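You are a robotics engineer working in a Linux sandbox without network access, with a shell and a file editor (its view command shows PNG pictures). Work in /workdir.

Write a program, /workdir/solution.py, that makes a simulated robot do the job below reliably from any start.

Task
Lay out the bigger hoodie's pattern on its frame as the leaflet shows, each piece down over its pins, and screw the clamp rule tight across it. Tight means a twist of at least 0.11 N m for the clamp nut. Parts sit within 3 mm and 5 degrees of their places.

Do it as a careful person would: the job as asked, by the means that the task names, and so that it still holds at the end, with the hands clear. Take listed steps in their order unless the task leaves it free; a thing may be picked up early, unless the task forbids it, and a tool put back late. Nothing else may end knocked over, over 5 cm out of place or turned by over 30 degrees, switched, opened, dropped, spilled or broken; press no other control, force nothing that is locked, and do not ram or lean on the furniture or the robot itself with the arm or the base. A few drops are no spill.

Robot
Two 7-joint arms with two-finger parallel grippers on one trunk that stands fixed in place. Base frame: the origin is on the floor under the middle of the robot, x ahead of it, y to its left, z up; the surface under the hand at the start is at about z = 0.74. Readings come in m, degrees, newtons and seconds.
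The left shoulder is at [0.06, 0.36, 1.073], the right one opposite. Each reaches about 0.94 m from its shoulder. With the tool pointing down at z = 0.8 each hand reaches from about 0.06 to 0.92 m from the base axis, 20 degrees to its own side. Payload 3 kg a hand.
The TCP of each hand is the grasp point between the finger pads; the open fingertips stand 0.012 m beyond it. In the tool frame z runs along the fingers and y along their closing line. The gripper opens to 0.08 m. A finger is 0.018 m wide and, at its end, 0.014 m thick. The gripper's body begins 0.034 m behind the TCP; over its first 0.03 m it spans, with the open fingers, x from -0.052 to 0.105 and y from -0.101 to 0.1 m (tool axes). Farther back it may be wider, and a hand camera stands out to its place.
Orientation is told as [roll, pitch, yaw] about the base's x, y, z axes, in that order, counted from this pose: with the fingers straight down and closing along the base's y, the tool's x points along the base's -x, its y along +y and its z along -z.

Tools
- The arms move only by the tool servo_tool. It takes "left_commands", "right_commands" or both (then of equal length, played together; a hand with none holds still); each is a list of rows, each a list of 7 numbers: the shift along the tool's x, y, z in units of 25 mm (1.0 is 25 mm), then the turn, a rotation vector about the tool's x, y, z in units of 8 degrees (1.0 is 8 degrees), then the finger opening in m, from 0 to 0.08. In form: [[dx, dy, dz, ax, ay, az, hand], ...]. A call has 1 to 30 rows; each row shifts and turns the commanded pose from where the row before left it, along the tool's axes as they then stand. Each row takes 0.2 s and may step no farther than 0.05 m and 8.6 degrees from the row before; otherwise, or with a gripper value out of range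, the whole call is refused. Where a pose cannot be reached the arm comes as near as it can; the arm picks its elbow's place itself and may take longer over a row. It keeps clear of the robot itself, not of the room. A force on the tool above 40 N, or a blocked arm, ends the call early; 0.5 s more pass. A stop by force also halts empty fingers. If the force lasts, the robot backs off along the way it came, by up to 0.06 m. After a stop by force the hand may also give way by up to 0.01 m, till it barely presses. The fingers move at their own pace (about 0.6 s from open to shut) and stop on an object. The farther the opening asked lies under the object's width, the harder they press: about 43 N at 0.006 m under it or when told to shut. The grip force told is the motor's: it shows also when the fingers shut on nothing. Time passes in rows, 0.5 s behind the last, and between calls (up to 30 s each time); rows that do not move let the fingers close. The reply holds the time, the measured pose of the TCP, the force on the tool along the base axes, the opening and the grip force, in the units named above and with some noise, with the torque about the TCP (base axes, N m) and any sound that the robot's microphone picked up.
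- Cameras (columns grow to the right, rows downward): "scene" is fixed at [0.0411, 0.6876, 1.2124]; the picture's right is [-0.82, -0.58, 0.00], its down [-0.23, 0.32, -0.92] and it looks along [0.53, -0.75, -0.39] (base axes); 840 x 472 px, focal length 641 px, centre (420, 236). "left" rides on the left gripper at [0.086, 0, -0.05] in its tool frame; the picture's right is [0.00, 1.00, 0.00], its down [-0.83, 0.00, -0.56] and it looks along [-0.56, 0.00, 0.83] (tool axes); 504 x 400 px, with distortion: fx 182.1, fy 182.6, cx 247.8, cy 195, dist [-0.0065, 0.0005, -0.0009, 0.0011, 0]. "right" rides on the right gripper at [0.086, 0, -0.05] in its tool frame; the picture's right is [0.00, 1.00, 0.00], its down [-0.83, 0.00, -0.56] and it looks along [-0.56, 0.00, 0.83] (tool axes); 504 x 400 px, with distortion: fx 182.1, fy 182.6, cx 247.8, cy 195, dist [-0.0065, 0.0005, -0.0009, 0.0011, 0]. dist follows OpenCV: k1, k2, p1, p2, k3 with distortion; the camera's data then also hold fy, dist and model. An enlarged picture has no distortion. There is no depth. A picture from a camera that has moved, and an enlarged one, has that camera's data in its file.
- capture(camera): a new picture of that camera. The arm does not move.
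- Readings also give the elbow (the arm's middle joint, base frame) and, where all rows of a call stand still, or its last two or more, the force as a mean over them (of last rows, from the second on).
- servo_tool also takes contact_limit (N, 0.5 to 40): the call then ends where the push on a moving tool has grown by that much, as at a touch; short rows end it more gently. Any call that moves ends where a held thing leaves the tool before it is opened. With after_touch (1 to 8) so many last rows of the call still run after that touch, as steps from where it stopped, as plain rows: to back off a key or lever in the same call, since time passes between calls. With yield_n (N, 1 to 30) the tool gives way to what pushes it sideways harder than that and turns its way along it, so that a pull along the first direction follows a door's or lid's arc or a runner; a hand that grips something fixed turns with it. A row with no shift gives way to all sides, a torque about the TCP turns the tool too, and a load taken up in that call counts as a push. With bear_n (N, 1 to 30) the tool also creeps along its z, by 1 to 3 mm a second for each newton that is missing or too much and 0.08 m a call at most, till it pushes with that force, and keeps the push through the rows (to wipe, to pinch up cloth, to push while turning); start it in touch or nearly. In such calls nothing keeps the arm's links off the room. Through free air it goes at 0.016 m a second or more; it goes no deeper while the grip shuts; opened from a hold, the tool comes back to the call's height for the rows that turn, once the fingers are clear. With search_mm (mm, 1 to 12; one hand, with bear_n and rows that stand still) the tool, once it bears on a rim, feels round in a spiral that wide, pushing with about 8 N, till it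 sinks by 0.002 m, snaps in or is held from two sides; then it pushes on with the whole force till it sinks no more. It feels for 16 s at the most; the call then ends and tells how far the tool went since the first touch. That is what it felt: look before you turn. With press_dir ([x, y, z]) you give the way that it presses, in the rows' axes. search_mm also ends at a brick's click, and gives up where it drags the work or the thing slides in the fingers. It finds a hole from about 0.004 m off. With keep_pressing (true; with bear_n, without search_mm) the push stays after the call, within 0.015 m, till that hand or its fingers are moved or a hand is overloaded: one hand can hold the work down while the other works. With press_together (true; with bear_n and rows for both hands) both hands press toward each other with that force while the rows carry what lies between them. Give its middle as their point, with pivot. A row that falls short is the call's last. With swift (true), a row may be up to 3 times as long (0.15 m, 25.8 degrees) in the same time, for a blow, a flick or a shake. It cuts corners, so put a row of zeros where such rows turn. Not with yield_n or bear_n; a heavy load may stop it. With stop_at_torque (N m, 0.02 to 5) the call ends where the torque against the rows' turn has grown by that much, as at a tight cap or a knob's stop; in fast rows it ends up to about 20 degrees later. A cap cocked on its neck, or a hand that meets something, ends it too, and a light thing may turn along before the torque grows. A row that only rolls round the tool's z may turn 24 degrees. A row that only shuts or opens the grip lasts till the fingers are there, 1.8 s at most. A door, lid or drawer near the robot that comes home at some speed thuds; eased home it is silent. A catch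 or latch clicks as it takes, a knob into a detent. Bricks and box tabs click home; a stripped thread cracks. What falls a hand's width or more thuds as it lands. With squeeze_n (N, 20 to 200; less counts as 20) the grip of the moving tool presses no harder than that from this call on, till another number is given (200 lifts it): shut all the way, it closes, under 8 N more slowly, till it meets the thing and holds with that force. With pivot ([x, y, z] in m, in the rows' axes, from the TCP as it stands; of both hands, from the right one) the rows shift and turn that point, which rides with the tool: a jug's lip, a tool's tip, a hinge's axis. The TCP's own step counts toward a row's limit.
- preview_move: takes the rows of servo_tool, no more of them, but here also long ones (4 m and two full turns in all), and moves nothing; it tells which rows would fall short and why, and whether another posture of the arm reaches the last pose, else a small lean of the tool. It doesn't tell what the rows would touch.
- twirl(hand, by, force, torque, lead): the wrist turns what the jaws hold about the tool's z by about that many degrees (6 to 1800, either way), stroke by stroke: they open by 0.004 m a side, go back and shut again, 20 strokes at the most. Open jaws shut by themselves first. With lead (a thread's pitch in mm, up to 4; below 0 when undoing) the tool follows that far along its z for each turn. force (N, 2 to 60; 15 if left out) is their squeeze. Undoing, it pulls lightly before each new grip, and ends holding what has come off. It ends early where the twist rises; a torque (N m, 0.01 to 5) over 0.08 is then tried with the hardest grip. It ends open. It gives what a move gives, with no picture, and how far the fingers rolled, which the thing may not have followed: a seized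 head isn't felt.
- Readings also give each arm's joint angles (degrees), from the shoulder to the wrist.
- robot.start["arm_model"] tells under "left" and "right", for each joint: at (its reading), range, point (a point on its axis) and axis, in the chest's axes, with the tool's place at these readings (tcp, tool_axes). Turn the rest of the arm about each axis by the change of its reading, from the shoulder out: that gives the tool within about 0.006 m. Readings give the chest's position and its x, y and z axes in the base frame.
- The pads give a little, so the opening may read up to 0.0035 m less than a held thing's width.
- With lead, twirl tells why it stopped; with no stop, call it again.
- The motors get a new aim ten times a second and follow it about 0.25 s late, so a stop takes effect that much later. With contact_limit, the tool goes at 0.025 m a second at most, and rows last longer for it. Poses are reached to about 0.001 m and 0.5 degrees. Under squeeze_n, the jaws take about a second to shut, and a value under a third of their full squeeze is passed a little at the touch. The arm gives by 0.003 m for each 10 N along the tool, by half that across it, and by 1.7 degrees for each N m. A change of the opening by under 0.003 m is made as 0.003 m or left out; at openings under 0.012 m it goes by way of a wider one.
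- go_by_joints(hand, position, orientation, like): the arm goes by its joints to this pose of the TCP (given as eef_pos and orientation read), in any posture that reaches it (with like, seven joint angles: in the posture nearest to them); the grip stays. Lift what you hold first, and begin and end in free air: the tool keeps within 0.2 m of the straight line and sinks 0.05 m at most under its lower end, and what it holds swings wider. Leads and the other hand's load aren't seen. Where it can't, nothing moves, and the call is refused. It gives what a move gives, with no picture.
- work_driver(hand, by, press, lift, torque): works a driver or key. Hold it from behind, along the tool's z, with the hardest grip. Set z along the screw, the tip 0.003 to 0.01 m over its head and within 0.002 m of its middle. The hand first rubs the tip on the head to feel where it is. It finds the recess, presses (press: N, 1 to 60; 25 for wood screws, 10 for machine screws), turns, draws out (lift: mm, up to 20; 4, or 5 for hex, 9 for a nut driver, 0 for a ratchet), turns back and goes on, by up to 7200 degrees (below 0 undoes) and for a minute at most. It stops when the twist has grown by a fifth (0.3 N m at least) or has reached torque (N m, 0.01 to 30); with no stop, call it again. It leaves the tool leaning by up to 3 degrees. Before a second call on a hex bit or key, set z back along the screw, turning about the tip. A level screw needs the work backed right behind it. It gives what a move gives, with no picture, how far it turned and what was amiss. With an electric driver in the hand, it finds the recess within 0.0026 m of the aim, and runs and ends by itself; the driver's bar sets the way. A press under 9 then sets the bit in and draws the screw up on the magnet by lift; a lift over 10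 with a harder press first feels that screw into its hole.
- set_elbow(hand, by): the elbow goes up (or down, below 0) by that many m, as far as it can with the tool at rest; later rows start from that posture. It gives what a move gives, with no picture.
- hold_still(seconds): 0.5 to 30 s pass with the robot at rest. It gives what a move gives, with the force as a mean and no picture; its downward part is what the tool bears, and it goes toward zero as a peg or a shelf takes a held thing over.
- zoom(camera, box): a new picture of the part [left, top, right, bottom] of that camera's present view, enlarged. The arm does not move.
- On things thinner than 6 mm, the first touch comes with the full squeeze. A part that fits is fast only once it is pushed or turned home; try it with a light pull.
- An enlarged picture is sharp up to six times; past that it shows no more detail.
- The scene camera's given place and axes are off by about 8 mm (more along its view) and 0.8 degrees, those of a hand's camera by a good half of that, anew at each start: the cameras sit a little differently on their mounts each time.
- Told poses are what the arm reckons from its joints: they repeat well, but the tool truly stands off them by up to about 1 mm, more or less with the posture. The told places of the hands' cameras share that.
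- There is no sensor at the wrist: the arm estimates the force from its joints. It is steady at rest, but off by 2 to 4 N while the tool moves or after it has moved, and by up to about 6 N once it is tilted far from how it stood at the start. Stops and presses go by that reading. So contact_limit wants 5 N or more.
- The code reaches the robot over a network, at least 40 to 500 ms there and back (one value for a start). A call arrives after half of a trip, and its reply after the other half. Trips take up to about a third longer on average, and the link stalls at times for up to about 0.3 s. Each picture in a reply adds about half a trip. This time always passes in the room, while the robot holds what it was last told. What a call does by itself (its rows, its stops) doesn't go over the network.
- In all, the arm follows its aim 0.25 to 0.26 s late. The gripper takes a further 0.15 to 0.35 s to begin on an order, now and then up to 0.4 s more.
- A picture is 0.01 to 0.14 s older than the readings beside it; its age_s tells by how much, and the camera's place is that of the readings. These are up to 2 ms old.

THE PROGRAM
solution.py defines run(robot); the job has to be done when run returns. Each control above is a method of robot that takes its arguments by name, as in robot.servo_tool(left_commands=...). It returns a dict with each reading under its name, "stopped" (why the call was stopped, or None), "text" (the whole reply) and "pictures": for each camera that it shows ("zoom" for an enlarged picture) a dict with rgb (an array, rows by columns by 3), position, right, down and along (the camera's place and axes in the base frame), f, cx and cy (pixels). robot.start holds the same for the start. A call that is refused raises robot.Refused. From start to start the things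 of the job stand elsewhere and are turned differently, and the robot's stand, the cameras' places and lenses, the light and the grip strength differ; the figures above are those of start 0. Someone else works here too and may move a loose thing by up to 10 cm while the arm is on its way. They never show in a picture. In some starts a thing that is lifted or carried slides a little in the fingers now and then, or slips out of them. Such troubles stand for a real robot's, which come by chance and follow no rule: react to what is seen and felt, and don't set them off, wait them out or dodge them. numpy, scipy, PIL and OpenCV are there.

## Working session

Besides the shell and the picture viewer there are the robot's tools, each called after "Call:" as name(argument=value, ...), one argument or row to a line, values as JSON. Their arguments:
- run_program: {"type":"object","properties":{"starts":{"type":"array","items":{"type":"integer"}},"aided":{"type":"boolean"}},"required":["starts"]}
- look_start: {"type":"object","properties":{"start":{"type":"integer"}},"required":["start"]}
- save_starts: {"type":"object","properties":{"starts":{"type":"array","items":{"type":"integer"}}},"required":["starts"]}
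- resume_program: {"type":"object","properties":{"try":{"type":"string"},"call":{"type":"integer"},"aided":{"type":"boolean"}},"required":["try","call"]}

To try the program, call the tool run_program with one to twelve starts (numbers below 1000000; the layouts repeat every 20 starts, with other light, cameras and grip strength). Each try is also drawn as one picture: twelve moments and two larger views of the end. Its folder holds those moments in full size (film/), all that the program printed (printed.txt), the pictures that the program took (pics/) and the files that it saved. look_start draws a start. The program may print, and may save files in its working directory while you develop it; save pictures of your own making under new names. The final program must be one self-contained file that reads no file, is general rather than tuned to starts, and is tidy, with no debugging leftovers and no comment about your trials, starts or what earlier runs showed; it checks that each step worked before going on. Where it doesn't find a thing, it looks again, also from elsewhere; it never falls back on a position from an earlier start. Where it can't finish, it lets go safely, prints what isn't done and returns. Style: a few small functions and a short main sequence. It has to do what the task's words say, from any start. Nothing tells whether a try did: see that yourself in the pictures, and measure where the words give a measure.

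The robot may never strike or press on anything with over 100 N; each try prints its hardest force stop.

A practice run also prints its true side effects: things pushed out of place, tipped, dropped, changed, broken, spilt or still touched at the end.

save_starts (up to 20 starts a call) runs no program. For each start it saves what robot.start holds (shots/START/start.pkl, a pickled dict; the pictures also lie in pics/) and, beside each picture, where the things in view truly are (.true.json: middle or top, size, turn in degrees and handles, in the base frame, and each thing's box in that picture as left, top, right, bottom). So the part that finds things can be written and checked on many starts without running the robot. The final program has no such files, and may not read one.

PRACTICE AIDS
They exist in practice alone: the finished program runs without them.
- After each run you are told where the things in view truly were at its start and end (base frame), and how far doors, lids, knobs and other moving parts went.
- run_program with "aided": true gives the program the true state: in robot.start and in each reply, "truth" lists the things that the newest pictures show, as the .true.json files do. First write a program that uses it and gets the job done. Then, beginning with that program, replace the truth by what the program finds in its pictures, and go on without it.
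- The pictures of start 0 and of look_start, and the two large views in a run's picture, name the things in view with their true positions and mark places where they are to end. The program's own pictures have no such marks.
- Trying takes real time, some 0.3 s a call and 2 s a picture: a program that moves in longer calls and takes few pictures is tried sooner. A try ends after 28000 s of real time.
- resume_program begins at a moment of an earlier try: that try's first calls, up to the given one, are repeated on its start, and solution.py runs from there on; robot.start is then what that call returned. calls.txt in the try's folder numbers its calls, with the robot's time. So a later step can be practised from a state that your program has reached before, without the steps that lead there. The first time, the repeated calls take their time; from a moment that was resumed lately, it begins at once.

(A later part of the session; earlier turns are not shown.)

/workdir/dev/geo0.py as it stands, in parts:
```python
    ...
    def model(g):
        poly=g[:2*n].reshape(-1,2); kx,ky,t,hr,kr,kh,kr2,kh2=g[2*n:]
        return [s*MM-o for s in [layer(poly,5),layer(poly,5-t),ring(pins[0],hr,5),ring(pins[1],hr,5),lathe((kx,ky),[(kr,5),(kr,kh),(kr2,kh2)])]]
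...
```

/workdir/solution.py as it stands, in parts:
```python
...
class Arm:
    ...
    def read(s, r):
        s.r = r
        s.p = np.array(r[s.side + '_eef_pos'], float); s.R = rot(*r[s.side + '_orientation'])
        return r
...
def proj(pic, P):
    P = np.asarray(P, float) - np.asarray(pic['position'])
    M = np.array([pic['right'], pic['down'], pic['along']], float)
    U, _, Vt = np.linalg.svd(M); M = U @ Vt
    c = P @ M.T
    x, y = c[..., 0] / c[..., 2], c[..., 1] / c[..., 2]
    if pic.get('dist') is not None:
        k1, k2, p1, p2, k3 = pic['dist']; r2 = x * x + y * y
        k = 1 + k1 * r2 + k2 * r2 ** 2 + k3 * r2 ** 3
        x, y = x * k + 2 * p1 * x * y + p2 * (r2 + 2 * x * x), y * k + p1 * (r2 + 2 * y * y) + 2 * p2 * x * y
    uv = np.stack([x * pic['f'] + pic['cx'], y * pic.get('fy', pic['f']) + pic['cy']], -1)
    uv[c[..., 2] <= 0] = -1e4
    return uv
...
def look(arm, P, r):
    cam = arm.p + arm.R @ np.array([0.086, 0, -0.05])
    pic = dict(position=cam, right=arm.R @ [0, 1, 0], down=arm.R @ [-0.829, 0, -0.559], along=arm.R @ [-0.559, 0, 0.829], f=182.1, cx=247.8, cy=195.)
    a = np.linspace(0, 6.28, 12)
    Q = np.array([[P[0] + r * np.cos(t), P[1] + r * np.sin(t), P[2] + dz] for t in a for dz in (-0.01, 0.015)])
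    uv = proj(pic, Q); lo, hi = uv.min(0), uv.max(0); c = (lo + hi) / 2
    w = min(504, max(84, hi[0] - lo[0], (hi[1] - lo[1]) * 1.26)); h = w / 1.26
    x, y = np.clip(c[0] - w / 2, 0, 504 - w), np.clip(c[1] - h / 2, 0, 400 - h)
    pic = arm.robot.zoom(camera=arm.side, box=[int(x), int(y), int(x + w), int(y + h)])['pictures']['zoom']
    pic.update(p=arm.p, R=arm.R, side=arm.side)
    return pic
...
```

View /workdir/tmp/a.png

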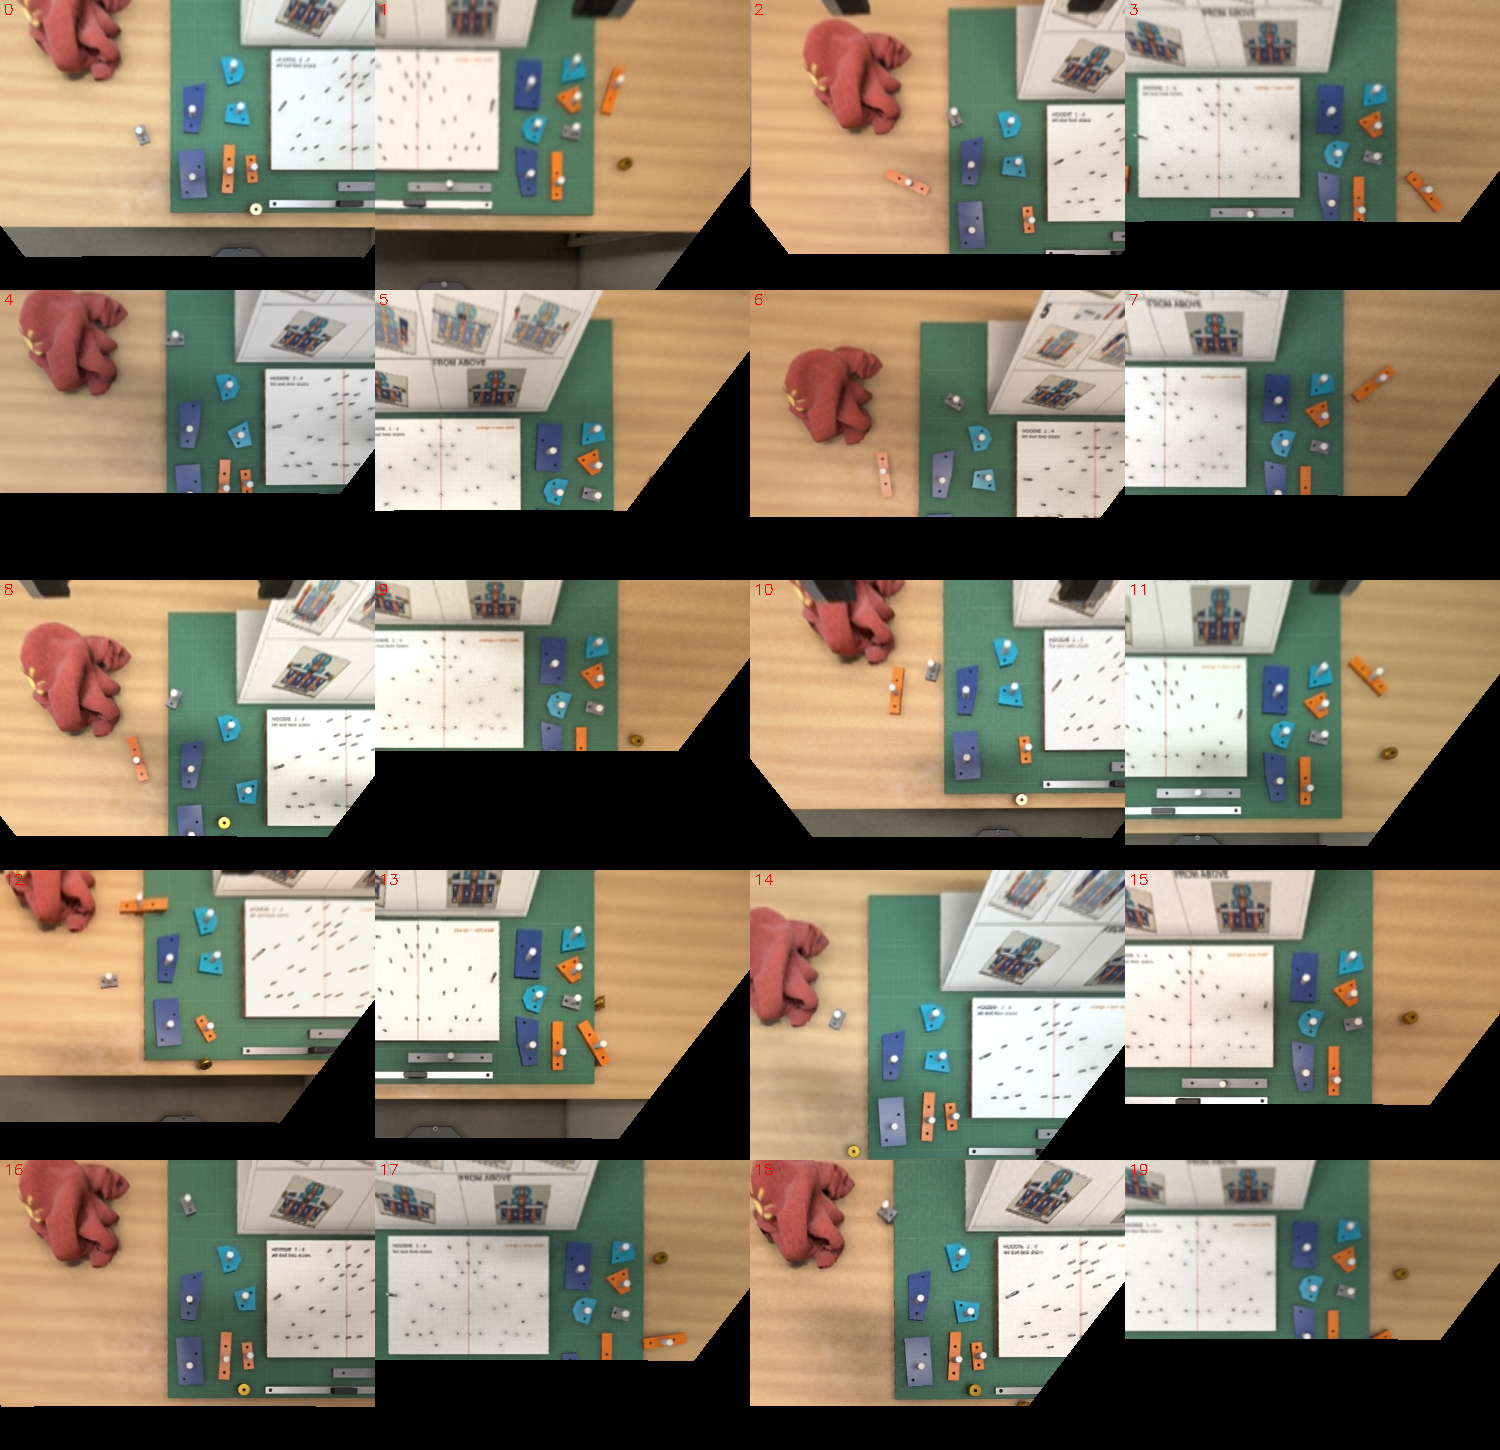

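```bash
cd /workdir; cat > dev/p1_models.py <<'EOF'
"""Lays the hoodie pattern out on its pin frame and screws the clamp rule down across it.

Everything is found by matching the edges of 3-D models to the pictures of the hand cameras.
Poses are 4 x 4 matrices in m; the drawings below are in mm, in the frame's own axes: from the
middle of its top, x toward the leaflet, y to the left, z up.
"""
from dataclasses import dataclass

import cv2
import numpy as np
from scipy.spatial import ConvexHull
from scipy.spatial.transform import Rotation

MM = 1e-3
TABLE_Z = 0.74
MAT, BOARD, PLATE, KNOB, PIN, STUD, RULE, NUT = np.array([8.5, 14, 5, 21, 9, 24.5, 5.4, 11.7]) * MM
TIP = 11 * MM                                   # fingertips beyond the TCP

# name: outline, holes, knob; of mirrored pairs, the left one
PATTERN = {
    "hood gusset": ([(106, 10), (106, -10), (53, -10), (53, 10)], [(97, 0), (62, 0)], (79.5, 0)),
    "neck insert": ([(52, 23), (52, -23), (9, -10), (9, 10)], [(44, 12), (44, -12)], (26, 0)),
    "centre strip": ([(8, 10), (8, -10), (-86, -10), (-86, 10)], [(-34, 0), (-76, 0)], (-55, 0)),
    "front": ([(8, 60), (8, 11), (-86, 11), (-86, 60)], [(-26, 49), (-74, 22)], (-48, 35)),
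    "hood half": ([(106, 11), (103, 34), (90, 49), (70, 51), (53, 36), (53, 11)], [(91, 36), (62, 22)], (77, 27)),
    "yoke": ([(52, 24), (42, 60), (9, 60), (9, 11)], [(35, 51), (18, 25)], (33, 36)),
    "hem band": ([(-87, 82), (-87, -82), (-105, -82), (-105, 82)], [(-96, 62), (-96, -62)], (-96, 0)),
    "side panel": ([(8, 82), (8, 61), (-86, 61), (-86, 82)], [(-20, 71.5), (-72, 71.5)], (-46, 71.5)),
    "cuff": ([(-65, 123), (-65, 87), (-87, 87), (-87, 123)], [(-76, 117), (-76, 93)], (-76, 105)),
    "sleeve": ([(22, 126), (34, 83), (-14, 83), (-64, 91.5), (-64, 119)], [(20, 98), (-51, 105)], (-28, 104)),
}
STUDS = [(-1, 140), (-1, -140)]


# ---------------------------------------------------------------- poses and solids

def pose(position=(0, 0, 0), angles=(0, 0, 0)):
    T = np.eye(4)
    T[:3, :3], T[:3, 3] = Rotation.from_euler("xyz", angles, degrees=True).as_matrix(), position
    return T


DOWN = pose(angles=(0, 180, 0))                 # the tool's axes at orientation 0, 0, 0
inv = np.linalg.inv


def twist(x):
    T = np.eye(4)
    T[:3, :3], T[:3, 3] = Rotation.from_rotvec(x[3:]).as_matrix(), x[:3]
    return T


def untwist(T):
    return np.r_[T[:3, 3], Rotation.from_matrix(T[:3, :3]).as_rotvec()]


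def carry(T, points):
    return points @ T[:3, :3].T + T[:3, 3]


def raised(T, by):
    return pose((0, 0, by)) @ T


def tilt_of(T):
    return np.degrees(np.arccos(np.clip(T[2, 2], -1, 1)))


def layer(outline, z):
    return np.column_stack([np.array(outline) * MM, np.full(len(outline), z)])


def rectangle(x, y):
    return [(x, y), (x, -y), (-x, -y), (-x, y)]


def block(xs, ys, zs):
    return np.array([(x, y, z) for x in xs for y in ys for z in zs]) * MM


def lathe(middle, *profile, sides=24):
    """Points of a round solid, from its (radius in mm, height in m) pairs."""
    a = np.arange(sides) * 2 * np.pi / sides
    return np.vstack([layer(middle + r * np.column_stack([np.cos(a), np.sin(a)]), z) for r, z in profile])


def solid(points):
    """The planes round the points: inside, all of them give a negative distance."""
    return np.unique(ConvexHull(points).equations.round(7), axis=0)


def placed(T, solids):
    back = inv(T)
    return [planes @ back for planes in solids]


def hidden(eye, points, solids):
    """Which points a solid hides from the eye."""
    out = np.zeros(len(points), bool)
    for planes in solids:
        a, b = (p @ planes[:, :3].T + planes[:, 3] + 0.3 * MM for p in (eye, points))
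        with np.errstate(all="ignore"):
            t = a / (a - b)
        out |= np.where(a > b, t, 0).max(1, initial=0) < np.where(a < b, t, 1).min(1, initial=1)
    return out


# ---------------------------------------------------------------- the kit

@dataclass(eq=False)
class Model:
    name: str
    shapes: list                                # convex point sets whose outlines show as edges
    bodies: list                                # convex point sets that hide and obstruct
    face: float                                 # height of the face that shows best from above
    symmetry: int = 360                         # degrees after which it looks the same

    def __post_init__(self):
        self.solids = [solid(points) for points in self.bodies]
        self.points = np.vstack(self.bodies)
        self.radius = np.linalg.norm(self.points[:, :2], axis=1).max()


def plate(name, outline, holes, bore, thick, handle, symmetry):
    faces = [layer(outline, z) for z in (thick, 0)]
    rims = [lathe(hole, (bore, z)) for z in (thick, 0) for hole in holes]
    return Model(name, faces + rims + [handle], [np.vstack(faces), handle], thick, symmetry)


def piece(name, side=1):
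    outline, holes, knob = ((np.array(v) - PATTERN[name][2]) * (1, side) for v in PATTERN[name])
    symmetry = 180 if name in ("hood gusset", "hem band", "cuff") else 360
    return plate(name, outline, holes, 2.9, PLATE, lathe(knob, (6.5, PLATE), (6.5, KNOB - MM), (5.9, KNOB)), symmetry)


def frame_model():
    spots = {(x, y * side) for _, holes, _ in PATTERN.values() for x, y in holes for side in (1, -1)}
    pins = [lathe(spot, (2.47, 0), (2.47, PIN - 1.3 * MM), (1.45, PIN), sides=16) for spot in sorted(spots)]
    studs = [lathe(spot, (2.95, 0), (2.95, STUD - 1.6 * MM), (1.95, STUD), sides=16) for spot in STUDS]
    top, bottom = (layer(rectangle(113.7, 154.7), z) for z in (0, -BOARD))
    return Model("frame", [top] + studs + pins, [np.vstack([top, bottom])] + studs, 0)


def rule_model():
    handle = np.vstack([layer(rectangle(6 - i, 22 - j), RULE + z * MM) for i, j, z in
                        [(1, 1, 0), (0, 1, 1), (1, 0, 1), (0, 1, 12.5), (1, 0, 12.5), (1, 1, 13.5)]])
    return plate("clamp rule", rectangle(7, 150), [(0, 140), (0, -140)], 3.75, RULE, handle, 180)


def nut_model():
    body = lathe((0, 0), (11, 0), (11.75, 0.7 * MM), (11.75, NUT - 0.7 * MM), (11, NUT))
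    return Model("clamp nut", [body] + [lathe((0, 0), (3.35, z)) for z in (NUT, 0)], [body], NUT, 1)


def leaflet_steps():
    """(model, seat on the frame) of every part, in the leaflet's order."""
    steps = []
    for name, (_, _, (x, y)) in PATTERN.items():
        for side in (1, -1) if y else (1,):
            alike = side < 0 and name in ("side panel", "cuff")
            steps.append((steps[-1][0] if alike else piece(name, side), pose((x * MM, y * side * MM, 0))))
    steps.append((CLAMP_RULE, pose((STUDS[0][0] * MM, 0, PLATE))))
    return steps + [(CLAMP_NUT, pose((x * MM, y * MM, PLATE + RULE))) for x, y in STUDS]


FRAME, CLAMP_RULE, CLAMP_NUT = frame_model(), rule_model(), nut_model()
STEPS = leaflet_steps()
LEAFLET = solid(np.vstack([block((129, 330), (-216, 216), [-14]), block((289, 330), (-216, 216), [254])]))


def hand_bodies(opening):
    """The fingers and the gripper's body in the tool's axes."""
    inner = opening / MM / 2
    fingers = [block((-x, x), s * (inner + np.array(ys)), zs) for s in (1, -1)
               for x, ys, zs in [(9.3, (0, 14.7), (-7, 11.2)), (11, (5, 26.5), (-38, -22))]]
    necks = [np.vstack([block((-10, 10), s * (inner + np.array(ys)), [z]) for ys, z in [((7, 14.7), -6), ((12, 26.5), -24)]])
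             for s in (1, -1)]
    body = np.vstack([block((-20, 20), (-102, 102), (-36, -110)), block((-31, 31), (-40, 40), (-36, -110))])
    return fingers + necks + [body, block((-53, -30), (-17, 17), (-46, -84))]
EOF
cat > dev/p2_vision.py <<'EOF'


# ---------------------------------------------------------------- seeing

class View:
    """An enlarged picture with the pose of its camera and the solids that stand in its way."""

    def __init__(self, picture, correction, blockers):
        axes = np.column_stack([picture["right"], picture["down"], picture["along"]])
        self.T = twist(np.r_[picture["position"], Rotation.from_matrix(axes).as_rotvec()]) @ correction
        self.f, self.middle = picture["f"], np.array([picture["cx"], picture["cy"]]) - 0.5
        self.rgb, self.blockers = picture["rgb"], blockers
        self.logs = cv2.GaussianBlur(np.log(self.rgb.astype(np.float32) + 25), (0, 0), 0.8)

    def project(self, points):
        seen = (points - self.T[:3, 3]) @ self.T[:3, :3]
        return seen[..., :2] / np.maximum(seen[..., 2:], 0.01) * self.f + self.middle

    def covers(self, pixels):
        return ((pixels > 3) & (pixels < np.array(self.rgb.shape[1::-1]) - 4)).all(-1)


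def outlines(model, T, eye, project, spacing):
    """Points along the model's visible outlines, with their normals in the projection and their shapes' numbers."""
    rows = []
    for number, points in enumerate(model.shapes):
        flat = project(carry(T, points))
        a = cv2.convexHull(flat.astype(np.float32), returnPoints=False)[:, 0]
        b = np.append(a[1:], a[0])
        side = flat[b] - flat[a]
        length = np.hypot(*side.T) + 1e-9
        ends = length.cumsum()
        along = np.linspace(0, ends[-1], 2 * int(np.clip(ends[-1] / spacing, 6, 400)) + 1)[1::2]
        i = np.searchsorted(ends, along)
        share = ((ends[i] - along) / length[i])[:, None]
        rows.append(np.column_stack([points[a[i]] * share + points[b[i]] * (1 - share),
                                     side[i, ::-1] * (1, -1) / length[i, None], np.full(len(i), number)]))
    rows = np.vstack(rows)
    rows = rows[~hidden(carry(inv(T), eye), rows[:, :3], model.solids)]
    return rows[:, :3], rows[:, 3:5], rows[:, 5].astype(int)


def nearest_edges(view, pixels, normals, reach):
    """How far along each normal the likeliest edge lies, in pixels, and how clear it is (0 to 1)."""
    offsets = np.arange(-reach - 1.5, reach + 1.6, 0.5)
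    spots = (pixels[:, None] + offsets[:, None] * normals[:, None]).astype(np.float32)
    profile = cv2.remap(view.logs, spots, None, cv2.INTER_LINEAR, borderMode=cv2.BORDER_REPLICATE)
    slope = np.linalg.norm(profile[:, 4:] - profile[:, :-4], axis=2) / 2
    offsets, before, here, after = offsets[3:-3], slope[:, :-2], slope[:, 1:-1], slope[:, 2:]
    merit = np.where((here >= before) & (here > after), np.minimum(here, 0.1 + here / 5), 0) * np.exp(-(offsets / reach) ** 2)
    best = np.arange(len(pixels)), merit.argmax(1)
    finer = (before[best] - after[best]) / (before[best] - 2 * here[best] + after[best] - 1e-9) / 4
    clarity = np.clip((here[best] - 0.012) / 0.03, 0, 1) * (merit[best] > 0)
    return offsets[best[1]] + np.clip(finer, -0.5, 0.5), clarity


def matches(model, T, view, reach):
    """Per visible outline point: the way to its edge, the edge's clarity, the shape's number and the
    slopes of the point's pixel by the pose of the model and by that of the camera."""
    points, normals, numbers = outlines(model, T, view.T[:3, 3], view.project, 5)
    pixels = view.project(carry(T, points))
    keep = view.covers(pixels) & ~hidden(view.T[:3, 3], carry(T, points), view.blockers)
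    if not keep.any():
        return np.zeros((0, 15))
    points, normals, relative = points[keep], normals[keep], inv(view.T) @ T
    seen = carry(relative, points)
    depth = np.maximum(seen[:, 2:], 0.01)
    push = np.column_stack([normals, -(normals * seen[:, :2] / depth).sum(1)]) * view.f / depth
    own = push @ relative[:3, :3]
    return np.column_stack([*nearest_edges(view, pixels[keep], normals, reach), numbers[keep],
                            own, np.cross(points, own), -push, -np.cross(seen, push)])


def fit(model, guess, views, spread=(20, 20, 20, 30, 30, 30), reaches=(8, 6, 4, 3, 2, 2), cameras=None):
    """Draws the model onto the edges in the views; gives its pose and the share of its outline that was found.

    spread is the doubt about the guess (mm and degrees, in the model's axes). With cameras, a doubt of
    the same kind, the camera's seat on the hand is fitted too, and the views are corrected.
    """
    units = np.repeat([MM, np.radians(1)], 3)
    prior = np.r_[spread * units, (cameras or np.full(6, 1e-5)) * units] ** -2.0
    T, seat = guess, np.eye(4)
    for reach in reaches:
        rows = np.vstack([matches(model, T, view, reach) for view in views])
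        if len(rows) < 20:
            return guess, 0.0
        miss, clarity, numbers, slopes = rows[:, 0], rows[:, 1], rows[:, 2].astype(int), rows[:, 3:]
        offset, step = np.r_[untwist(inv(guess) @ T), untwist(seat)], np.zeros(12)
        for _ in range(4):
            weights = clarity / (1 + ((miss - slopes @ step) / (0.25 * reach)) ** 2) / (0.25 * reach + 1) ** 2
            step = np.linalg.solve(slopes.T * weights @ slopes + np.diag(prior), slopes.T @ (weights * miss) - prior * offset)
        T, seat = T @ twist(step[:6]), seat @ twist(step[6:])
        for view in views if cameras else ():
            view.T = view.T @ twist(step[6:])
    found = clarity * (np.abs(miss - slopes @ step) < 1)
    weights = np.maximum(np.bincount(numbers), 8)[numbers] ** -0.5
    return T, float(found @ weights / weights.sum())


def edge_maps(view, middle, cells, cell):
    """For eight directions, how clear an edge passes each cell of a level grid round the middle."""
    steps = (np.arange(2 * cells) + 0.5 - cells) * cell / 2
    grid = middle + np.dstack([*np.meshgrid(steps, steps), np.zeros((2 * cells, 2 * cells))])
    pixels = view.project(grid).astype(np.float32)
    flat = cv2.remap(view.logs, pixels, None, cv2.INTER_LINEAR, borderMode=cv2.BORDER_REPLICATE)
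    gx, gy = (cv2.Sobel(flat, cv2.CV_32F, *order) / 8 for order in ((1, 0), (0, 1)))
    xx, yy, xy = (gx * gx).sum(2), (gy * gy).sum(2), (gx * gy).sum(2)
    strength = np.clip((np.sqrt(xx + yy) - 0.025) / 0.06, 0, 1) * view.covers(pixels)
    angle = np.arctan2(2 * xy, xx - yy) / 2
    maps = []
    for k in range(8):
        along = cv2.dilate((strength * np.cos(angle - k * np.pi / 8) ** 8).astype(np.float32), np.ones((2, 2)))
        along = cv2.resize(along, (cells, cells), interpolation=cv2.INTER_AREA)
        maps.append(along - 0.6 * cv2.blur(along, (7, 7)))
    return maps


def search(model, view, middle, half, turns, cell=2 * MM):
    """Slides the model, in each of the turns, over a level square; gives the best (score, pose) of each."""
    eye, span, margin = view.T[:3, 3], 2 * round(half / cell) + 1, round(model.radius * 1.3 / cell) + 12
    maps = edge_maps(view, middle + (0, 0, model.face), span + 2 * margin, cell)
    level = middle[2] + model.face

    def on_grid(points):
        return (eye + (points - eye) * ((level - eye[2]) / (points[:, 2:] - eye[2])) - middle)[:, :2] / cell

    found = []
    for turn in turns:
        T = pose(middle - (0, 0, carry(turn, model.points)[:, 2].min() * (model is not FRAME))) @ turn
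        points, normals, numbers = outlines(model, T, eye, on_grid, 2 + model.radius / cell / 12)
        spots = np.clip(on_grid(carry(T, points)).round().astype(int) + margin, 0, 2 * margin)
        directions = (np.arctan2(normals[:, 1], normals[:, 0]) * 8 / np.pi).round().astype(int) % 8
        total = np.zeros((span, span), np.float32)
        for (x, y), k in zip(spots.tolist(), directions.tolist()):
            total += maps[k][y:y + span, x:x + span]
        _, best, _, spot = cv2.minMaxLoc(total)
        found.append((best / len(spots), pose((*(np.array(spot) - span // 2) * cell, 0)) @ T))
    return sorted(found, key=lambda item: -item[0])


def level_turns(model, cell=2 * MM):
    count = int(np.ceil(np.radians(model.symmetry) * model.radius / (1.6 * cell)))
    return [pose(angles=(0, 0, yaw)) for yaw in np.arange(count) * model.symmetry / count]
EOF
cat > dev/p3_arm.py <<'EOF'


# ---------------------------------------------------------------- moving

class Arm:
    """One arm with its gripper and its camera."""

    def __init__(self, robot, side):
        self.robot, self.side, self.sign = robot, side, 1 if side == "left" else -1
        self.note(robot.start)
        self.aim, self.opening, self.correction = self.T, 0.08, np.eye(4)
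        picture = robot.start["pictures"][side]
        self.lens = picture["f"], np.array([picture["cx"], picture["cy"]]), np.array(picture["rgb"].shape[1::-1])
        self.mount = inv(self.T) @ View(picture, np.eye(4), []).T

    def note(self, reply):
        self.T = pose(reply[f"{self.side}_eef_pos"], reply[f"{self.side}_orientation"]) @ DOWN
        self.width, self.force = reply[f"{self.side}_gripper_width"], np.array(reply[f"{self.side}_ft_force"])
        self.reply = reply

    def angles(self, T):
        """Roll, pitch and yaw of a tool pose, the yaw counted so that the wrist never passes its stop."""
        roll, pitch, yaw = Rotation.from_matrix((T @ DOWN)[:3, :3]).as_euler("xyz", degrees=True)
        middle = -70 * self.sign
        return np.array([roll, pitch, (yaw - middle + 180) % 360 + middle - 180])

    def rows(self, goals, step):
        rows, last = [], self.aim
        for goal in goals:
            a, b = (np.r_[T[:3, 3], self.angles(T)] for T in (last, goal))
            count = int(max(np.linalg.norm((b - a)[:3]) / step, np.linalg.norm((b - a)[3:]) / 7.5)) + 1
            for x in np.linspace(a, b, count + 1)[1:]:
                T = pose(x[:3], x[3:]) @ DOWN
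                rows.append([*(untwist(inv(last) @ T) / np.repeat([0.025, np.radians(8)], 3)).tolist(), self.opening])
                last = T
        return rows

    def play(self, rows, **options):
        self.note(self.robot.servo_tool(**{f"{self.side}_commands": rows}, **options))
        return not self.reply["stopped"]

    def move(self, *goals, step=0.04, **options):
        """Goes straight through the goals; tells whether nothing stopped it."""
        rows = self.rows(goals, step) + [[0] * 6 + [self.opening]]
        for first in range(0, len(rows), 30):
            if not self.play(rows[first:first + 30], **options):
                self.aim = self.T
                return False
        self.aim = goals[-1]
        return True

    def look(self, middle, radius):
        """An enlarged picture of a level disc."""
        f, centre, size = self.lens
        seen = carry(inv(self.T @ self.mount), middle + lathe((0, 0), (radius / MM, -8 * MM), (radius / MM, 16 * MM)))
        pixels = np.clip(seen[:, :2] / np.maximum(seen[:, 2:], 0.01) * f + centre, 0, size)
        extent = size * np.clip((np.ptp(pixels, axis=0) / size).max(), 1 / 6, 1)
        corner = np.clip((pixels.min(0) + pixels.max(0) - extent) / 2, 0, size - extent)
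        box = [int(v) for v in (*corner, *(corner + extent))]
        picture = self.robot.zoom(camera=self.side, box=box)["pictures"]["zoom"]
        return View(picture, self.correction, placed(self.T, [solid(body) for body in hand_bodies(self.width)]))
EOF
cat > dev/x_survey.py <<'EOF'

import pickle
def run(robot):
    out = []
    arms = [Arm(robot, s) for s in ('left', 'right')]
    hem = [t for t in robot.start['truth'] if t['name'] == 'hem band'][0]['centre']
    F = pose((hem[0] + 0.145, hem[1] + 0.062, 0.7635))
    def keep(arm, tag, P, r):
        z = robot.zoom; got = {}
        v = arm.look(np.array(P), r)
        out.append(dict(tag=tag, side=arm.side, P=np.array(P), T=arm.T, camT=v.T, f=v.f, middle=v.middle, rgb=v.rgb, blockers=v.blockers, joints=arm.reply[arm.side + '_joint angles']))
    def go(arm, T):
        ok = arm.move(T)
        e = untwist(inv(T) @ arm.T)
        if not ok or np.abs(e[:3]).max() > 0.002 or np.abs(e[3:]).max() > 0.02: print('off', T[:3, 3].round(3), e.round(4), arm.reply['stopped'], arm.reply[arm.side + '_joint angles'])
    for arm in arms: go(arm, pose((0.42, 0.4 * arm.sign, 1.05)) @ DOWN)
    for arm in arms:
        s = arm.sign
        go(arm, pose((0.42, 0.1 * s, 1.05)) @ DOWN); keep(arm, 'find', (0.58, 0, 0.76), 0.33)
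        for p, a in [((-0.02, 0, 0.13), (0, 0, 0)), ((0, 0.0, 0.13), (0, 0, -80 * s)), ((0, 0, 0.13), (0, 0, 50 * s)), ((0.03, 0, 0.11), (0, 30, 0)), ((-0.03, 0.08 * s, 0.12), (-30 * s, 0, 0))]:
            go(arm, F @ pose(p, a) @ DOWN); keep(arm, 'calib', F[:3, 3], 0.15)
        go(arm, F @ pose((-0.1, 0.08 * s, 0.23)) @ DOWN); keep(arm, 'rule', carry(F, np.array([-0.16, 0, -0.014])), 0.19)
        for u in (-0.15, 0, 0.15):
            go(arm, F @ pose((min(u + 0.03, 0.06), 0.3 * s, 0.23)) @ DOWN)
            for v in (0.06, 0.2, 0.34, 0.48) if u < 0 else (0.2, 0.34, 0.48):
                keep(arm, 'tile', carry(F, np.array([u, v * s, -0.016])), 0.12)
        keep(arm, 'wide', carry(F, np.array([0, 0.35 * s, -0.016])), 0.4)
        go(arm, pose((0.42, 0.4 * s, 1.05)) @ DOWN); keep(arm, 'wide', carry(F, np.array([0, 0.35 * s, -0.016])), 0.4)
    pickle.dump((F, out), open('out.pkl', 'wb'))
EOF
cat dev/p1_models.py dev/p2_vision.py dev/p3_arm.py dev/x_survey.py > solution.py; python3 -c "import solution as s; print(len(s.STEPS), len(s.FRAME.shapes))"
```

```text
19 35
```

Call:
run_program(
  starts=[5,12],
  aided=true,
)

```text
start 5: the program ran to its end; ended at 58 s after 62 calls; force stops 0; side effects: none; picture: runs/007_start5/film.png
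truly, at the start (base frame, m): front piece middle [0.35, 0.265, 0.76], turned -86.0 degrees; front piece middle [0.53, -0.255, 0.76], turned -93.0 degrees; yoke piece middle [0.56, -0.34, 0.76], turned -78.0 degrees; yoke piece middle [0.47, 0.175, 0.76], turned -98.0 degrees; side panel middle [0.36, 0.195, 0.76], turned -93.0 degrees; side panel middle [0.423, -0.467, 0.751], turned -111.0 degrees; sleeve piece middle [0.36, -0.255, 0.76], turned -87.0 degrees; sleeve piece middle [0.48, 0.265, 0.76], turned -94.0 degrees; cuff piece middle [0.583, 0.384, 0.751], turned -179.0 degrees; cuff piece middle [0.435, -0.34, 0.76], turned -104.0 degrees; hood half middle [0.555, 0.185, 0.76], turned -75.0 degrees; hood half middle [0.445, -0.265, 0.76], turned -110.0 degrees; centre strip middle [0.35, -0.312, 0.76], turned -90.0 degrees; neck insert middle [0.497, -0.34, 0.76], turned -65.0 degrees; hood gusset middle [0.386, 0.149, 0.76], turned 71.0 degrees; hem band middle [0.326, -0.102, 0.76], turned -90.0 degrees
truly, at the end (base frame, m): front piece middle [0.35, 0.265, 0.76], turned -86.0 degrees; front piece middle [0.53, -0.255, 0.76], turned -93.0 degrees; yoke piece middle [0.56, -0.34, 0.76], turned -78.0 degrees; yoke piece middle [0.47, 0.175, 0.76], turned -98.0 degrees; side panel middle [0.36, 0.195, 0.76], turned -93.0 degrees; side panel middle [0.423, -0.467, 0.751], turned -111.0 degrees; sleeve piece middle [0.36, -0.255, 0.76], turned -87.0 degrees; sleeve piece middle [0.48, 0.265, 0.76], turned -94.0 degrees; cuff piece middle [0.583, 0.384, 0.751], turned -179.0 degrees; cuff piece middle [0.435, -0.34, 0.76], turned -104.0 degrees; hood half middle [0.555, 0.185, 0.76], turned -75.0 degrees; hood half middle [0.445, -0.265, 0.76], turned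 -110.0 degrees; centre strip middle [0.35, -0.312, 0.76], turned -90.0 degrees; neck insert middle [0.497, -0.34, 0.76], turned -65.0 degrees; hood gusset middle [0.386, 0.149, 0.76], turned 71.0 degrees; hem band middle [0.326, -0.102, 0.76], turned -90.0 degrees

start 12: the program ran to its end; ended at 67 s after 62 calls; force stops 0; side effects: none; picture: runs/007_start12/film.png
truly, at the start (base frame, m): front piece middle [0.55, 0.315, 0.76], turned -86.0 degrees; front piece middle [0.73, -0.205, 0.76], turned -93.0 degrees; yoke piece middle [0.76, -0.29, 0.76], turned -78.0 degrees; yoke piece middle [0.67, 0.225, 0.76], turned -98.0 degrees; side panel middle [0.784, 0.364, 0.76], turned 173.0 degrees; side panel middle [0.513, -0.367, 0.756], turned -120.0 degrees; sleeve piece middle [0.56, -0.205, 0.76], turned -87.0 degrees; sleeve piece middle [0.68, 0.315, 0.76], turned -94.0 degrees; cuff piece middle [0.637, 0.432, 0.751], turned 96.0 degrees; cuff piece middle [0.635, -0.29, 0.76], turned -104.0 degrees; hood half middle [0.755, 0.235, 0.76], turned -75.0 degrees; hood half middle [0.645, -0.215, 0.76], turned -110.0 degrees; centre strip middle [0.55, -0.262, 0.76], turned -90.0 degrees; neck insert middle [0.697, -0.29, 0.76], turned -65.0 degrees; hood gusset middle [0.537, 0.239, 0.76], turned -61.0 degrees; hem band middle [0.526, -0.052, 0.76], turned -90.0 degrees
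truly, at the end (base frame, m): front piece middle [0.55, 0.315, 0.76], turned -86.0 degrees; front piece middle [0.73, -0.205, 0.76], turned -93.0 degrees; yoke piece middle [0.76, -0.29, 0.76], turned -78.0 degrees; yoke piece middle [0.67, 0.225, 0.76], turned -98.0 degrees; side panel middle [0.784, 0.364, 0.76], turned 173.0 degrees; side panel middle [0.513, -0.367, 0.756], turned -120.0 degrees; sleeve piece middle [0.56, -0.205, 0.76], turned -87.0 degrees; sleeve piece middle [0.68, 0.315, 0.76], turned -94.0 degrees; cuff piece middle [0.637, 0.432, 0.751], turned 96.0 degrees; cuff piece middle [0.635, -0.29, 0.76], turned -104.0 degrees; hood half middle [0.755, 0.235, 0.76], turned -75.0 degrees; hood half middle [0.645, -0.215, 0.76], turned -110.0 degrees; centre strip middle [0.55, -0.262, 0.76], turned -90.0 degrees; neck insert middle [0.697, -0.29, 0.76], turned -65.0 degrees; hood gusset middle [0.537, 0.239, 0.76], turned -61.0 degrees; hem band middle [0.526, -0.052, 0.76], turned -90.0 degrees
off [0.701 0.01  0.874] [ 0.005   0.0002 -0.0002  0.0605 -0.075  -0.1111] None [17.4, 73.7, 25.1, 29.4, -9.0, 100.0, 36.8]
off [0.641 0.09  0.884] [ 0.0149 -0.0057  0.0059 -0.0032 -0.1304 -0.0757] None [-23.6, 35.8, 47.5, 122.6, 2.4, 15.5, 18.4]
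off [0.571 0.09  0.993] [ 0.0226 -0.0183  0.008  -0.0019 -0.0804 -0.1342] None [-4.7, 9.1, 36.5, 123.5, -11.3, 46.1, 46.6]
off [0.551 0.31  0.993] [ 0.0502 -0.0225  0.0092 -0.0032 -0.0751 -0.1325] None [-13.5, -13.0, 23.5, 147.2, 6.1, 40.8, 12.7]
off [0.701 0.31  0.993] [ 0.052  -0.0034 -0.0017 -0.0048 -0.0749 -0.1291] None [-15.6, 10.9, 21.6, 118.3, -6.7, 47.6, 17.4]
off [0.731 0.31  0.993] [ 0.0523  0.0004 -0.0041 -0.0049 -0.0749 -0.1308] None [-17.6, 15.9, 23.8, 111.6, -9.5, 50.0, 18.5]
off [0.42 0.4  1.05] [ 0.0654 -0.0412  0.0202 -0.0034 -0.0785 -0.1308] None [-13.5, -50.6, 14.9, 167.7, 13.2, 58.1, -2.7]
off [0.701 0.01  0.874] [ 0.0075 -0.0005 -0.0002 -0.0733 -0.0993  0.1429] None [23.8, 73.7, 8.4, 26.9, 6.2, 99.2, 36.8]
off [ 0.641 -0.07   0.884] [ 0.0199  0.0078  0.0069  0.0097 -0.1657  0.0957] None [-1.6, 28.4, 30.1, 121.1, 33.5, 15.2, -0.1]
off [ 0.571 -0.07   0.993] [ 0.0293  0.0233  0.0094  0.0098 -0.0974  0.164 ] None [26.0, 8.6, 8.0, 122.4, -7.1, 45.3, 48.1]
off [ 0.551 -0.29   0.993] [ 0.0645  0.0294  0.0115  0.0062 -0.0959  0.1656] None [15.5, -13.6, -2.0, 149.6, -4.0, 38.9, 26.0]
off [ 0.701 -0.29   0.993] [ 0.067   0.0051 -0.0032  0.0077 -0.094   0.1639] None [12.6, 7.7, -4.9, 121.8, -1.3, 45.4, 18.1]
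off [ 0.731 -0.29   0.993] [ 0.0673 -0.0006 -0.0069  0.008  -0.0958  0.1657] None [11.8, 11.9, -5.1, 115.4, -0.6, 47.5, 16.7]
off [ 0.42 -0.4   1.05] [ 0.0853  0.0536  0.0242  0.0063 -0.0977  0.1638] None [9.1, -55.5, -6.2, 171.7, -7.6, 58.5, 18.4]
```

```bash
cd /workdir
python3 - <<'EOF'
s=open('dev/p3_arm.py').read()
s=s.replace('''        self.aim = goals[-1]
        return True
''','''        miss = untwist(inv(goals[-1]) @ self.T)
        arrived = np.linalg.norm(miss[:3]) < 3 * MM and np.linalg.norm(miss[3:]) < np.radians(2)
        self.aim = goals[-1] if arrived else self.T
        return arrived
''').replace("tells whether nothing stopped it","tells whether it arrived")
open('dev/p3_arm.py','w').write(s)
s=open('dev/x_survey.py').read()
s=s.replace("((0.03, 0, 0.11), (0, 30, 0))","((-0.06, 0, 0.11), (0, -25, 0))")
open('dev/x_survey.py','w').write(s)
EOF
cat > dev/off.py <<'EOF'
import sys,pickle,time,json,glob
import numpy as np
np.set_printoptions(precision=2,suppress=True,linewidth=170)
exec(open('/workdir/dev/p1_models.py').read()+open('/workdir/dev/p2_vision.py').read())
def mk(d,corr=np.eye(4)):
    T=d['camT']
    v=View(dict(position=T[:3,3],right=T[:3,0],down=T[:3,1],along=T[:3,2],f=d['f'],cx=d['middle'][0]+.5,cy=d['middle'][1]+.5,rgb=d['rgb']),corr,d['blockers']); v.d=d
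    return v
def draw(view,items,scale=1):
    im=cv2.resize(view.rgb[...,::-1],None,fx=scale,fy=scale,interpolation=cv2.INTER_CUBIC)
    for m,T in items:
        P,n,k=outlines(m,T,view.T[:3,3],view.project,5); P=carry(T,P); P=P[~hidden(view.T[:3,3],P,view.blockers)]
        for u in view.project(P):
            if np.abs(u).max()<3000: cv2.circle(im,tuple(int(v) for v in np.round(((u+.5)*scale-.5)*16)),10,(0,0,255),-1,cv2.LINE_AA,4)
    return im
def sheet(ims,cols,path,size=(504,396)):
    ims=[cv2.resize(i,size,interpolation=cv2.INTER_AREA) for i in ims]; ims+=[ims[0]*0]*(-len(ims)%cols)
    cv2.imwrite(path,np.vstack([np.hstack(ims[i:i+cols]) for i in range(0,len(ims),cols)]))
def ang(T): return Rotation.from_matrix(T[:3,:3]).as_euler('xyz',degrees=True)
def truth(s):
    T={}
    for c in ['scene','left','right']:
        for t in json.load(open(f'/workdir/shots/{s%20}/pics/000_{c}.true.json'))['things']: T[(t['name'],tuple(t['centre']))]=t
    return list(T.values())
def calibrate(D,side):
    v=[mk(d) for d in D if d['side']==side and d['tag']=='find'][0]
    t=time.time()
    r=search(FRAME,v,np.array([.57,0,TABLE_Z+MAT+BOARD]),0.22,[pose(angles=(0,0,a)) for a in np.arange(-30,31,2)],3*MM)
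    T,q=fit(FRAME,r[0][1],[v],(20,20,5,1,1,10))
    V=[mk(d) for d in D if d['side']==side and d['tag']=='calib']
    T1,q1=fit(FRAME,T,V[:1],(20,20,10,2,2,10),(12,8,6,4,3,2))
    told=V[0].T
    T2,q2=fit(FRAME,T1,V,(20,20,10,2,2,10),(12,10,8,6,4,3,2,2),cameras=(5,5,5,1,1,1))
    corr=inv(told)@V[0].T
    return T2,corr,(round(r[0][0],2),round(q,2),round(q1,2),round(q2,2),round(time.time()-t,1))
EOF
cat > dev/t1.py <<'EOF'
exec(open('/workdir/dev/off.py').read())
kinds=list(dict.fromkeys(m for m,_ in STEPS))
for run in sys.argv[1:]:
    F,D=pickle.load(open(run+'/out.pkl','rb')); s=int(run.split('start')[1]); tr=truth(s)
    res=[]; ims=[]
    for side in ('left','right'):
        T,corr,info=calibrate(D,side); print(side,info,(T[:3,3]-F[:3,3])/MM,ang(T),untwist(corr)/MM)
        t=time.time()
        for d in D:
            if d['side']==side and d['tag'] in('tile',):
                v=mk(d,corr); mid=d['P'].copy(); mid[2]=T[2,3]-BOARD-MAT/2
                for m in kinds:
                    if m is CLAMP_RULE: continue
                    r=search(m,v,mid,0.085,level_turns(m))
                    for sc,G in r[:1]:
                        if sc>0.15:
                            P,q=fit(m,G,[v],(10,10,5,10,10,10)); res.append((q,sc,m,P,v))
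        print('t',time.time()-t)
    res.sort(key=lambda r:-r[0]); kept=[]
    for q,sc,m,P,v in res:
        near=[k for k in kept if np.linalg.norm(k[0][3][:2,3]-P[:2,3])<0.02]
        if near:
            if near[0][0][2] is not m: near[0].append((q,sc,m,P,v))
        else: kept.append([(q,sc,m,P,v)])
    for k in kept[:24]:
        q,sc,m,P,v=k[0]; c=carry(P,(m.points.min(0)+m.points.max(0))/2); t=min(tr,key=lambda t:np.linalg.norm(t['centre']-c))
        print(f"{m.name:13s} q{q:.2f} s{sc:.2f} tilt{tilt_of(P):4.0f} | {t['name']:13s}",(c-t['centre'])/MM,t['tilt'],'| next',[(a[2].name,round(a[0],2)) for a in k[1:2]])
EOF
python3 dev/t1.py runs/007_start5
```

```text
left (0.52, 0.96, 0.94, 0.94, 0.9) [-0.46  0.56 -1.1 ] [ 0.05 -0.02  0.13] [-4.1   3.73 -5.4   4.34  3.2  -1.83]
t 25.29531478881836
right (0.56, 0.92, 0.92, 0.9, 0.7) [-0.26 -0.08 -0.26] [ 0.01 -0.09  0.23] [-7.04 -3.02 -7.7  -2.59 -1.84 -0.37]
t 25.14865756034851
side panel    q1.00 s0.58 tilt   2 | side panel    [ 0.86 -0.67  1.23] 0 | next [('hood gusset', 0.68)]
hood half     q0.99 s0.62 tilt   1 | hood half     [-0.73  0.92 -0.01] 0 | next [('hood half', 0.52)]
cuff          q0.99 s0.56 tilt   1 | cuff piece    [-2.54 -0.41  1.75] 0 | next [('yoke', 0.52)]
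front         q0.99 s0.66 tilt   0 | front piece   [-0.12  0.7  -1.77] 0 | next [('front', 0.76)]
yoke          q0.98 s0.59 tilt   0 | yoke piece    [-0.61 -0.25  1.25] 0 | next [('yoke', 0.57)]
centre strip  q0.98 s0.60 tilt   1 | centre strip  [ 0.24 -0.04 -0.45] 0 | next [('hood gusset', 0.72)]
sleeve        q0.98 s0.66 tilt   1 | sleeve piece  [-0.25  0.53 -2.5 ] 0 | next [('sleeve', 0.62)]
hood gusset   q0.97 s0.51 tilt   2 | hood gusset   [-0.58  0.3  -0.27] 0 | next [('centre strip', 0.54)]
yoke          q0.96 s0.63 tilt   3 | yoke piece    [ 0.14 -0.39 -4.51] 0 | next [('yoke', 0.51)]
cuff          q0.96 s0.58 tilt   1 | cuff piece    [ 0.03 -0.53 -1.71] 0 | next [('hood gusset', 0.44)]
clamp nut     q0.94 s0.70 tilt   1 | side panel    [-108.33   35.65   -0.5 ] 0 | next []
side panel    q0.92 s0.67 tilt   5 | side panel    [ 0.34  0.55 -3.9 ] 0 | next [('front', 0.55)]
neck insert   q0.91 s0.64 tilt   2 | neck insert   [-0.18 -0.24  1.22] 0 | next [('yoke', 0.53)]
hem band      q0.83 s0.68 tilt   9 | hem band      [-0.43  3.48 -5.36] 0 | next [('centre strip', 0.51)]
clamp nut     q0.80 s0.64 tilt   2 | front piece   [-88.56   6.22 -11.19] 0 | next []
front         q0.80 s0.61 tilt   2 | front piece   [ 1.12  1.03 -3.61] 0 | next [('front', 0.59)]
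hood half     q0.74 s0.64 tilt   1 | hood half     [-0.27 -0.13 -1.37] 0 | next [('cuff', 0.53)]
sleeve        q0.73 s0.64 tilt   2 | sleeve piece  [ 0.88  1.08 -3.23] 0 | next [('sleeve', 0.52)]
side panel    q0.67 s0.51 tilt   8 | centre strip  [ 0.98  0.33 -7.14] 0 | next [('hood gusset', 0.55)]
front         q0.66 s0.28 tilt   6 | hood half     [ 68.75  30.19 -13.88] 0 | next []
hem band      q0.61 s0.41 tilt   4 | front piece   [-67.03 -37.36   5.79] 0 | next []
clamp nut     q0.61 s0.32 tilt   6 | front piece   [93.9  91.87 -9.24] 0 | next [('hem band', 0.61)]
front         q0.60 s0.29 tilt   4 | cuff piece    [ 60.83 -97.24   1.27] 0 | next []
centre strip  q0.60 s0.45 tilt   6 | side panel    [1.68 1.94 7.95] 0 | next []
```

```bash
cd /workdir; cat >> dev/t1.py <<'EOF'
    sheet([draw(k[0][4],[(k[0][2],k[0][3])],1.5) for k in kept[13:22]],3,'tmp/a.png',(560,440))
EOF
python3 dev/t1.py runs/007_start5 >/dev/null
```

```text
(no output)
```

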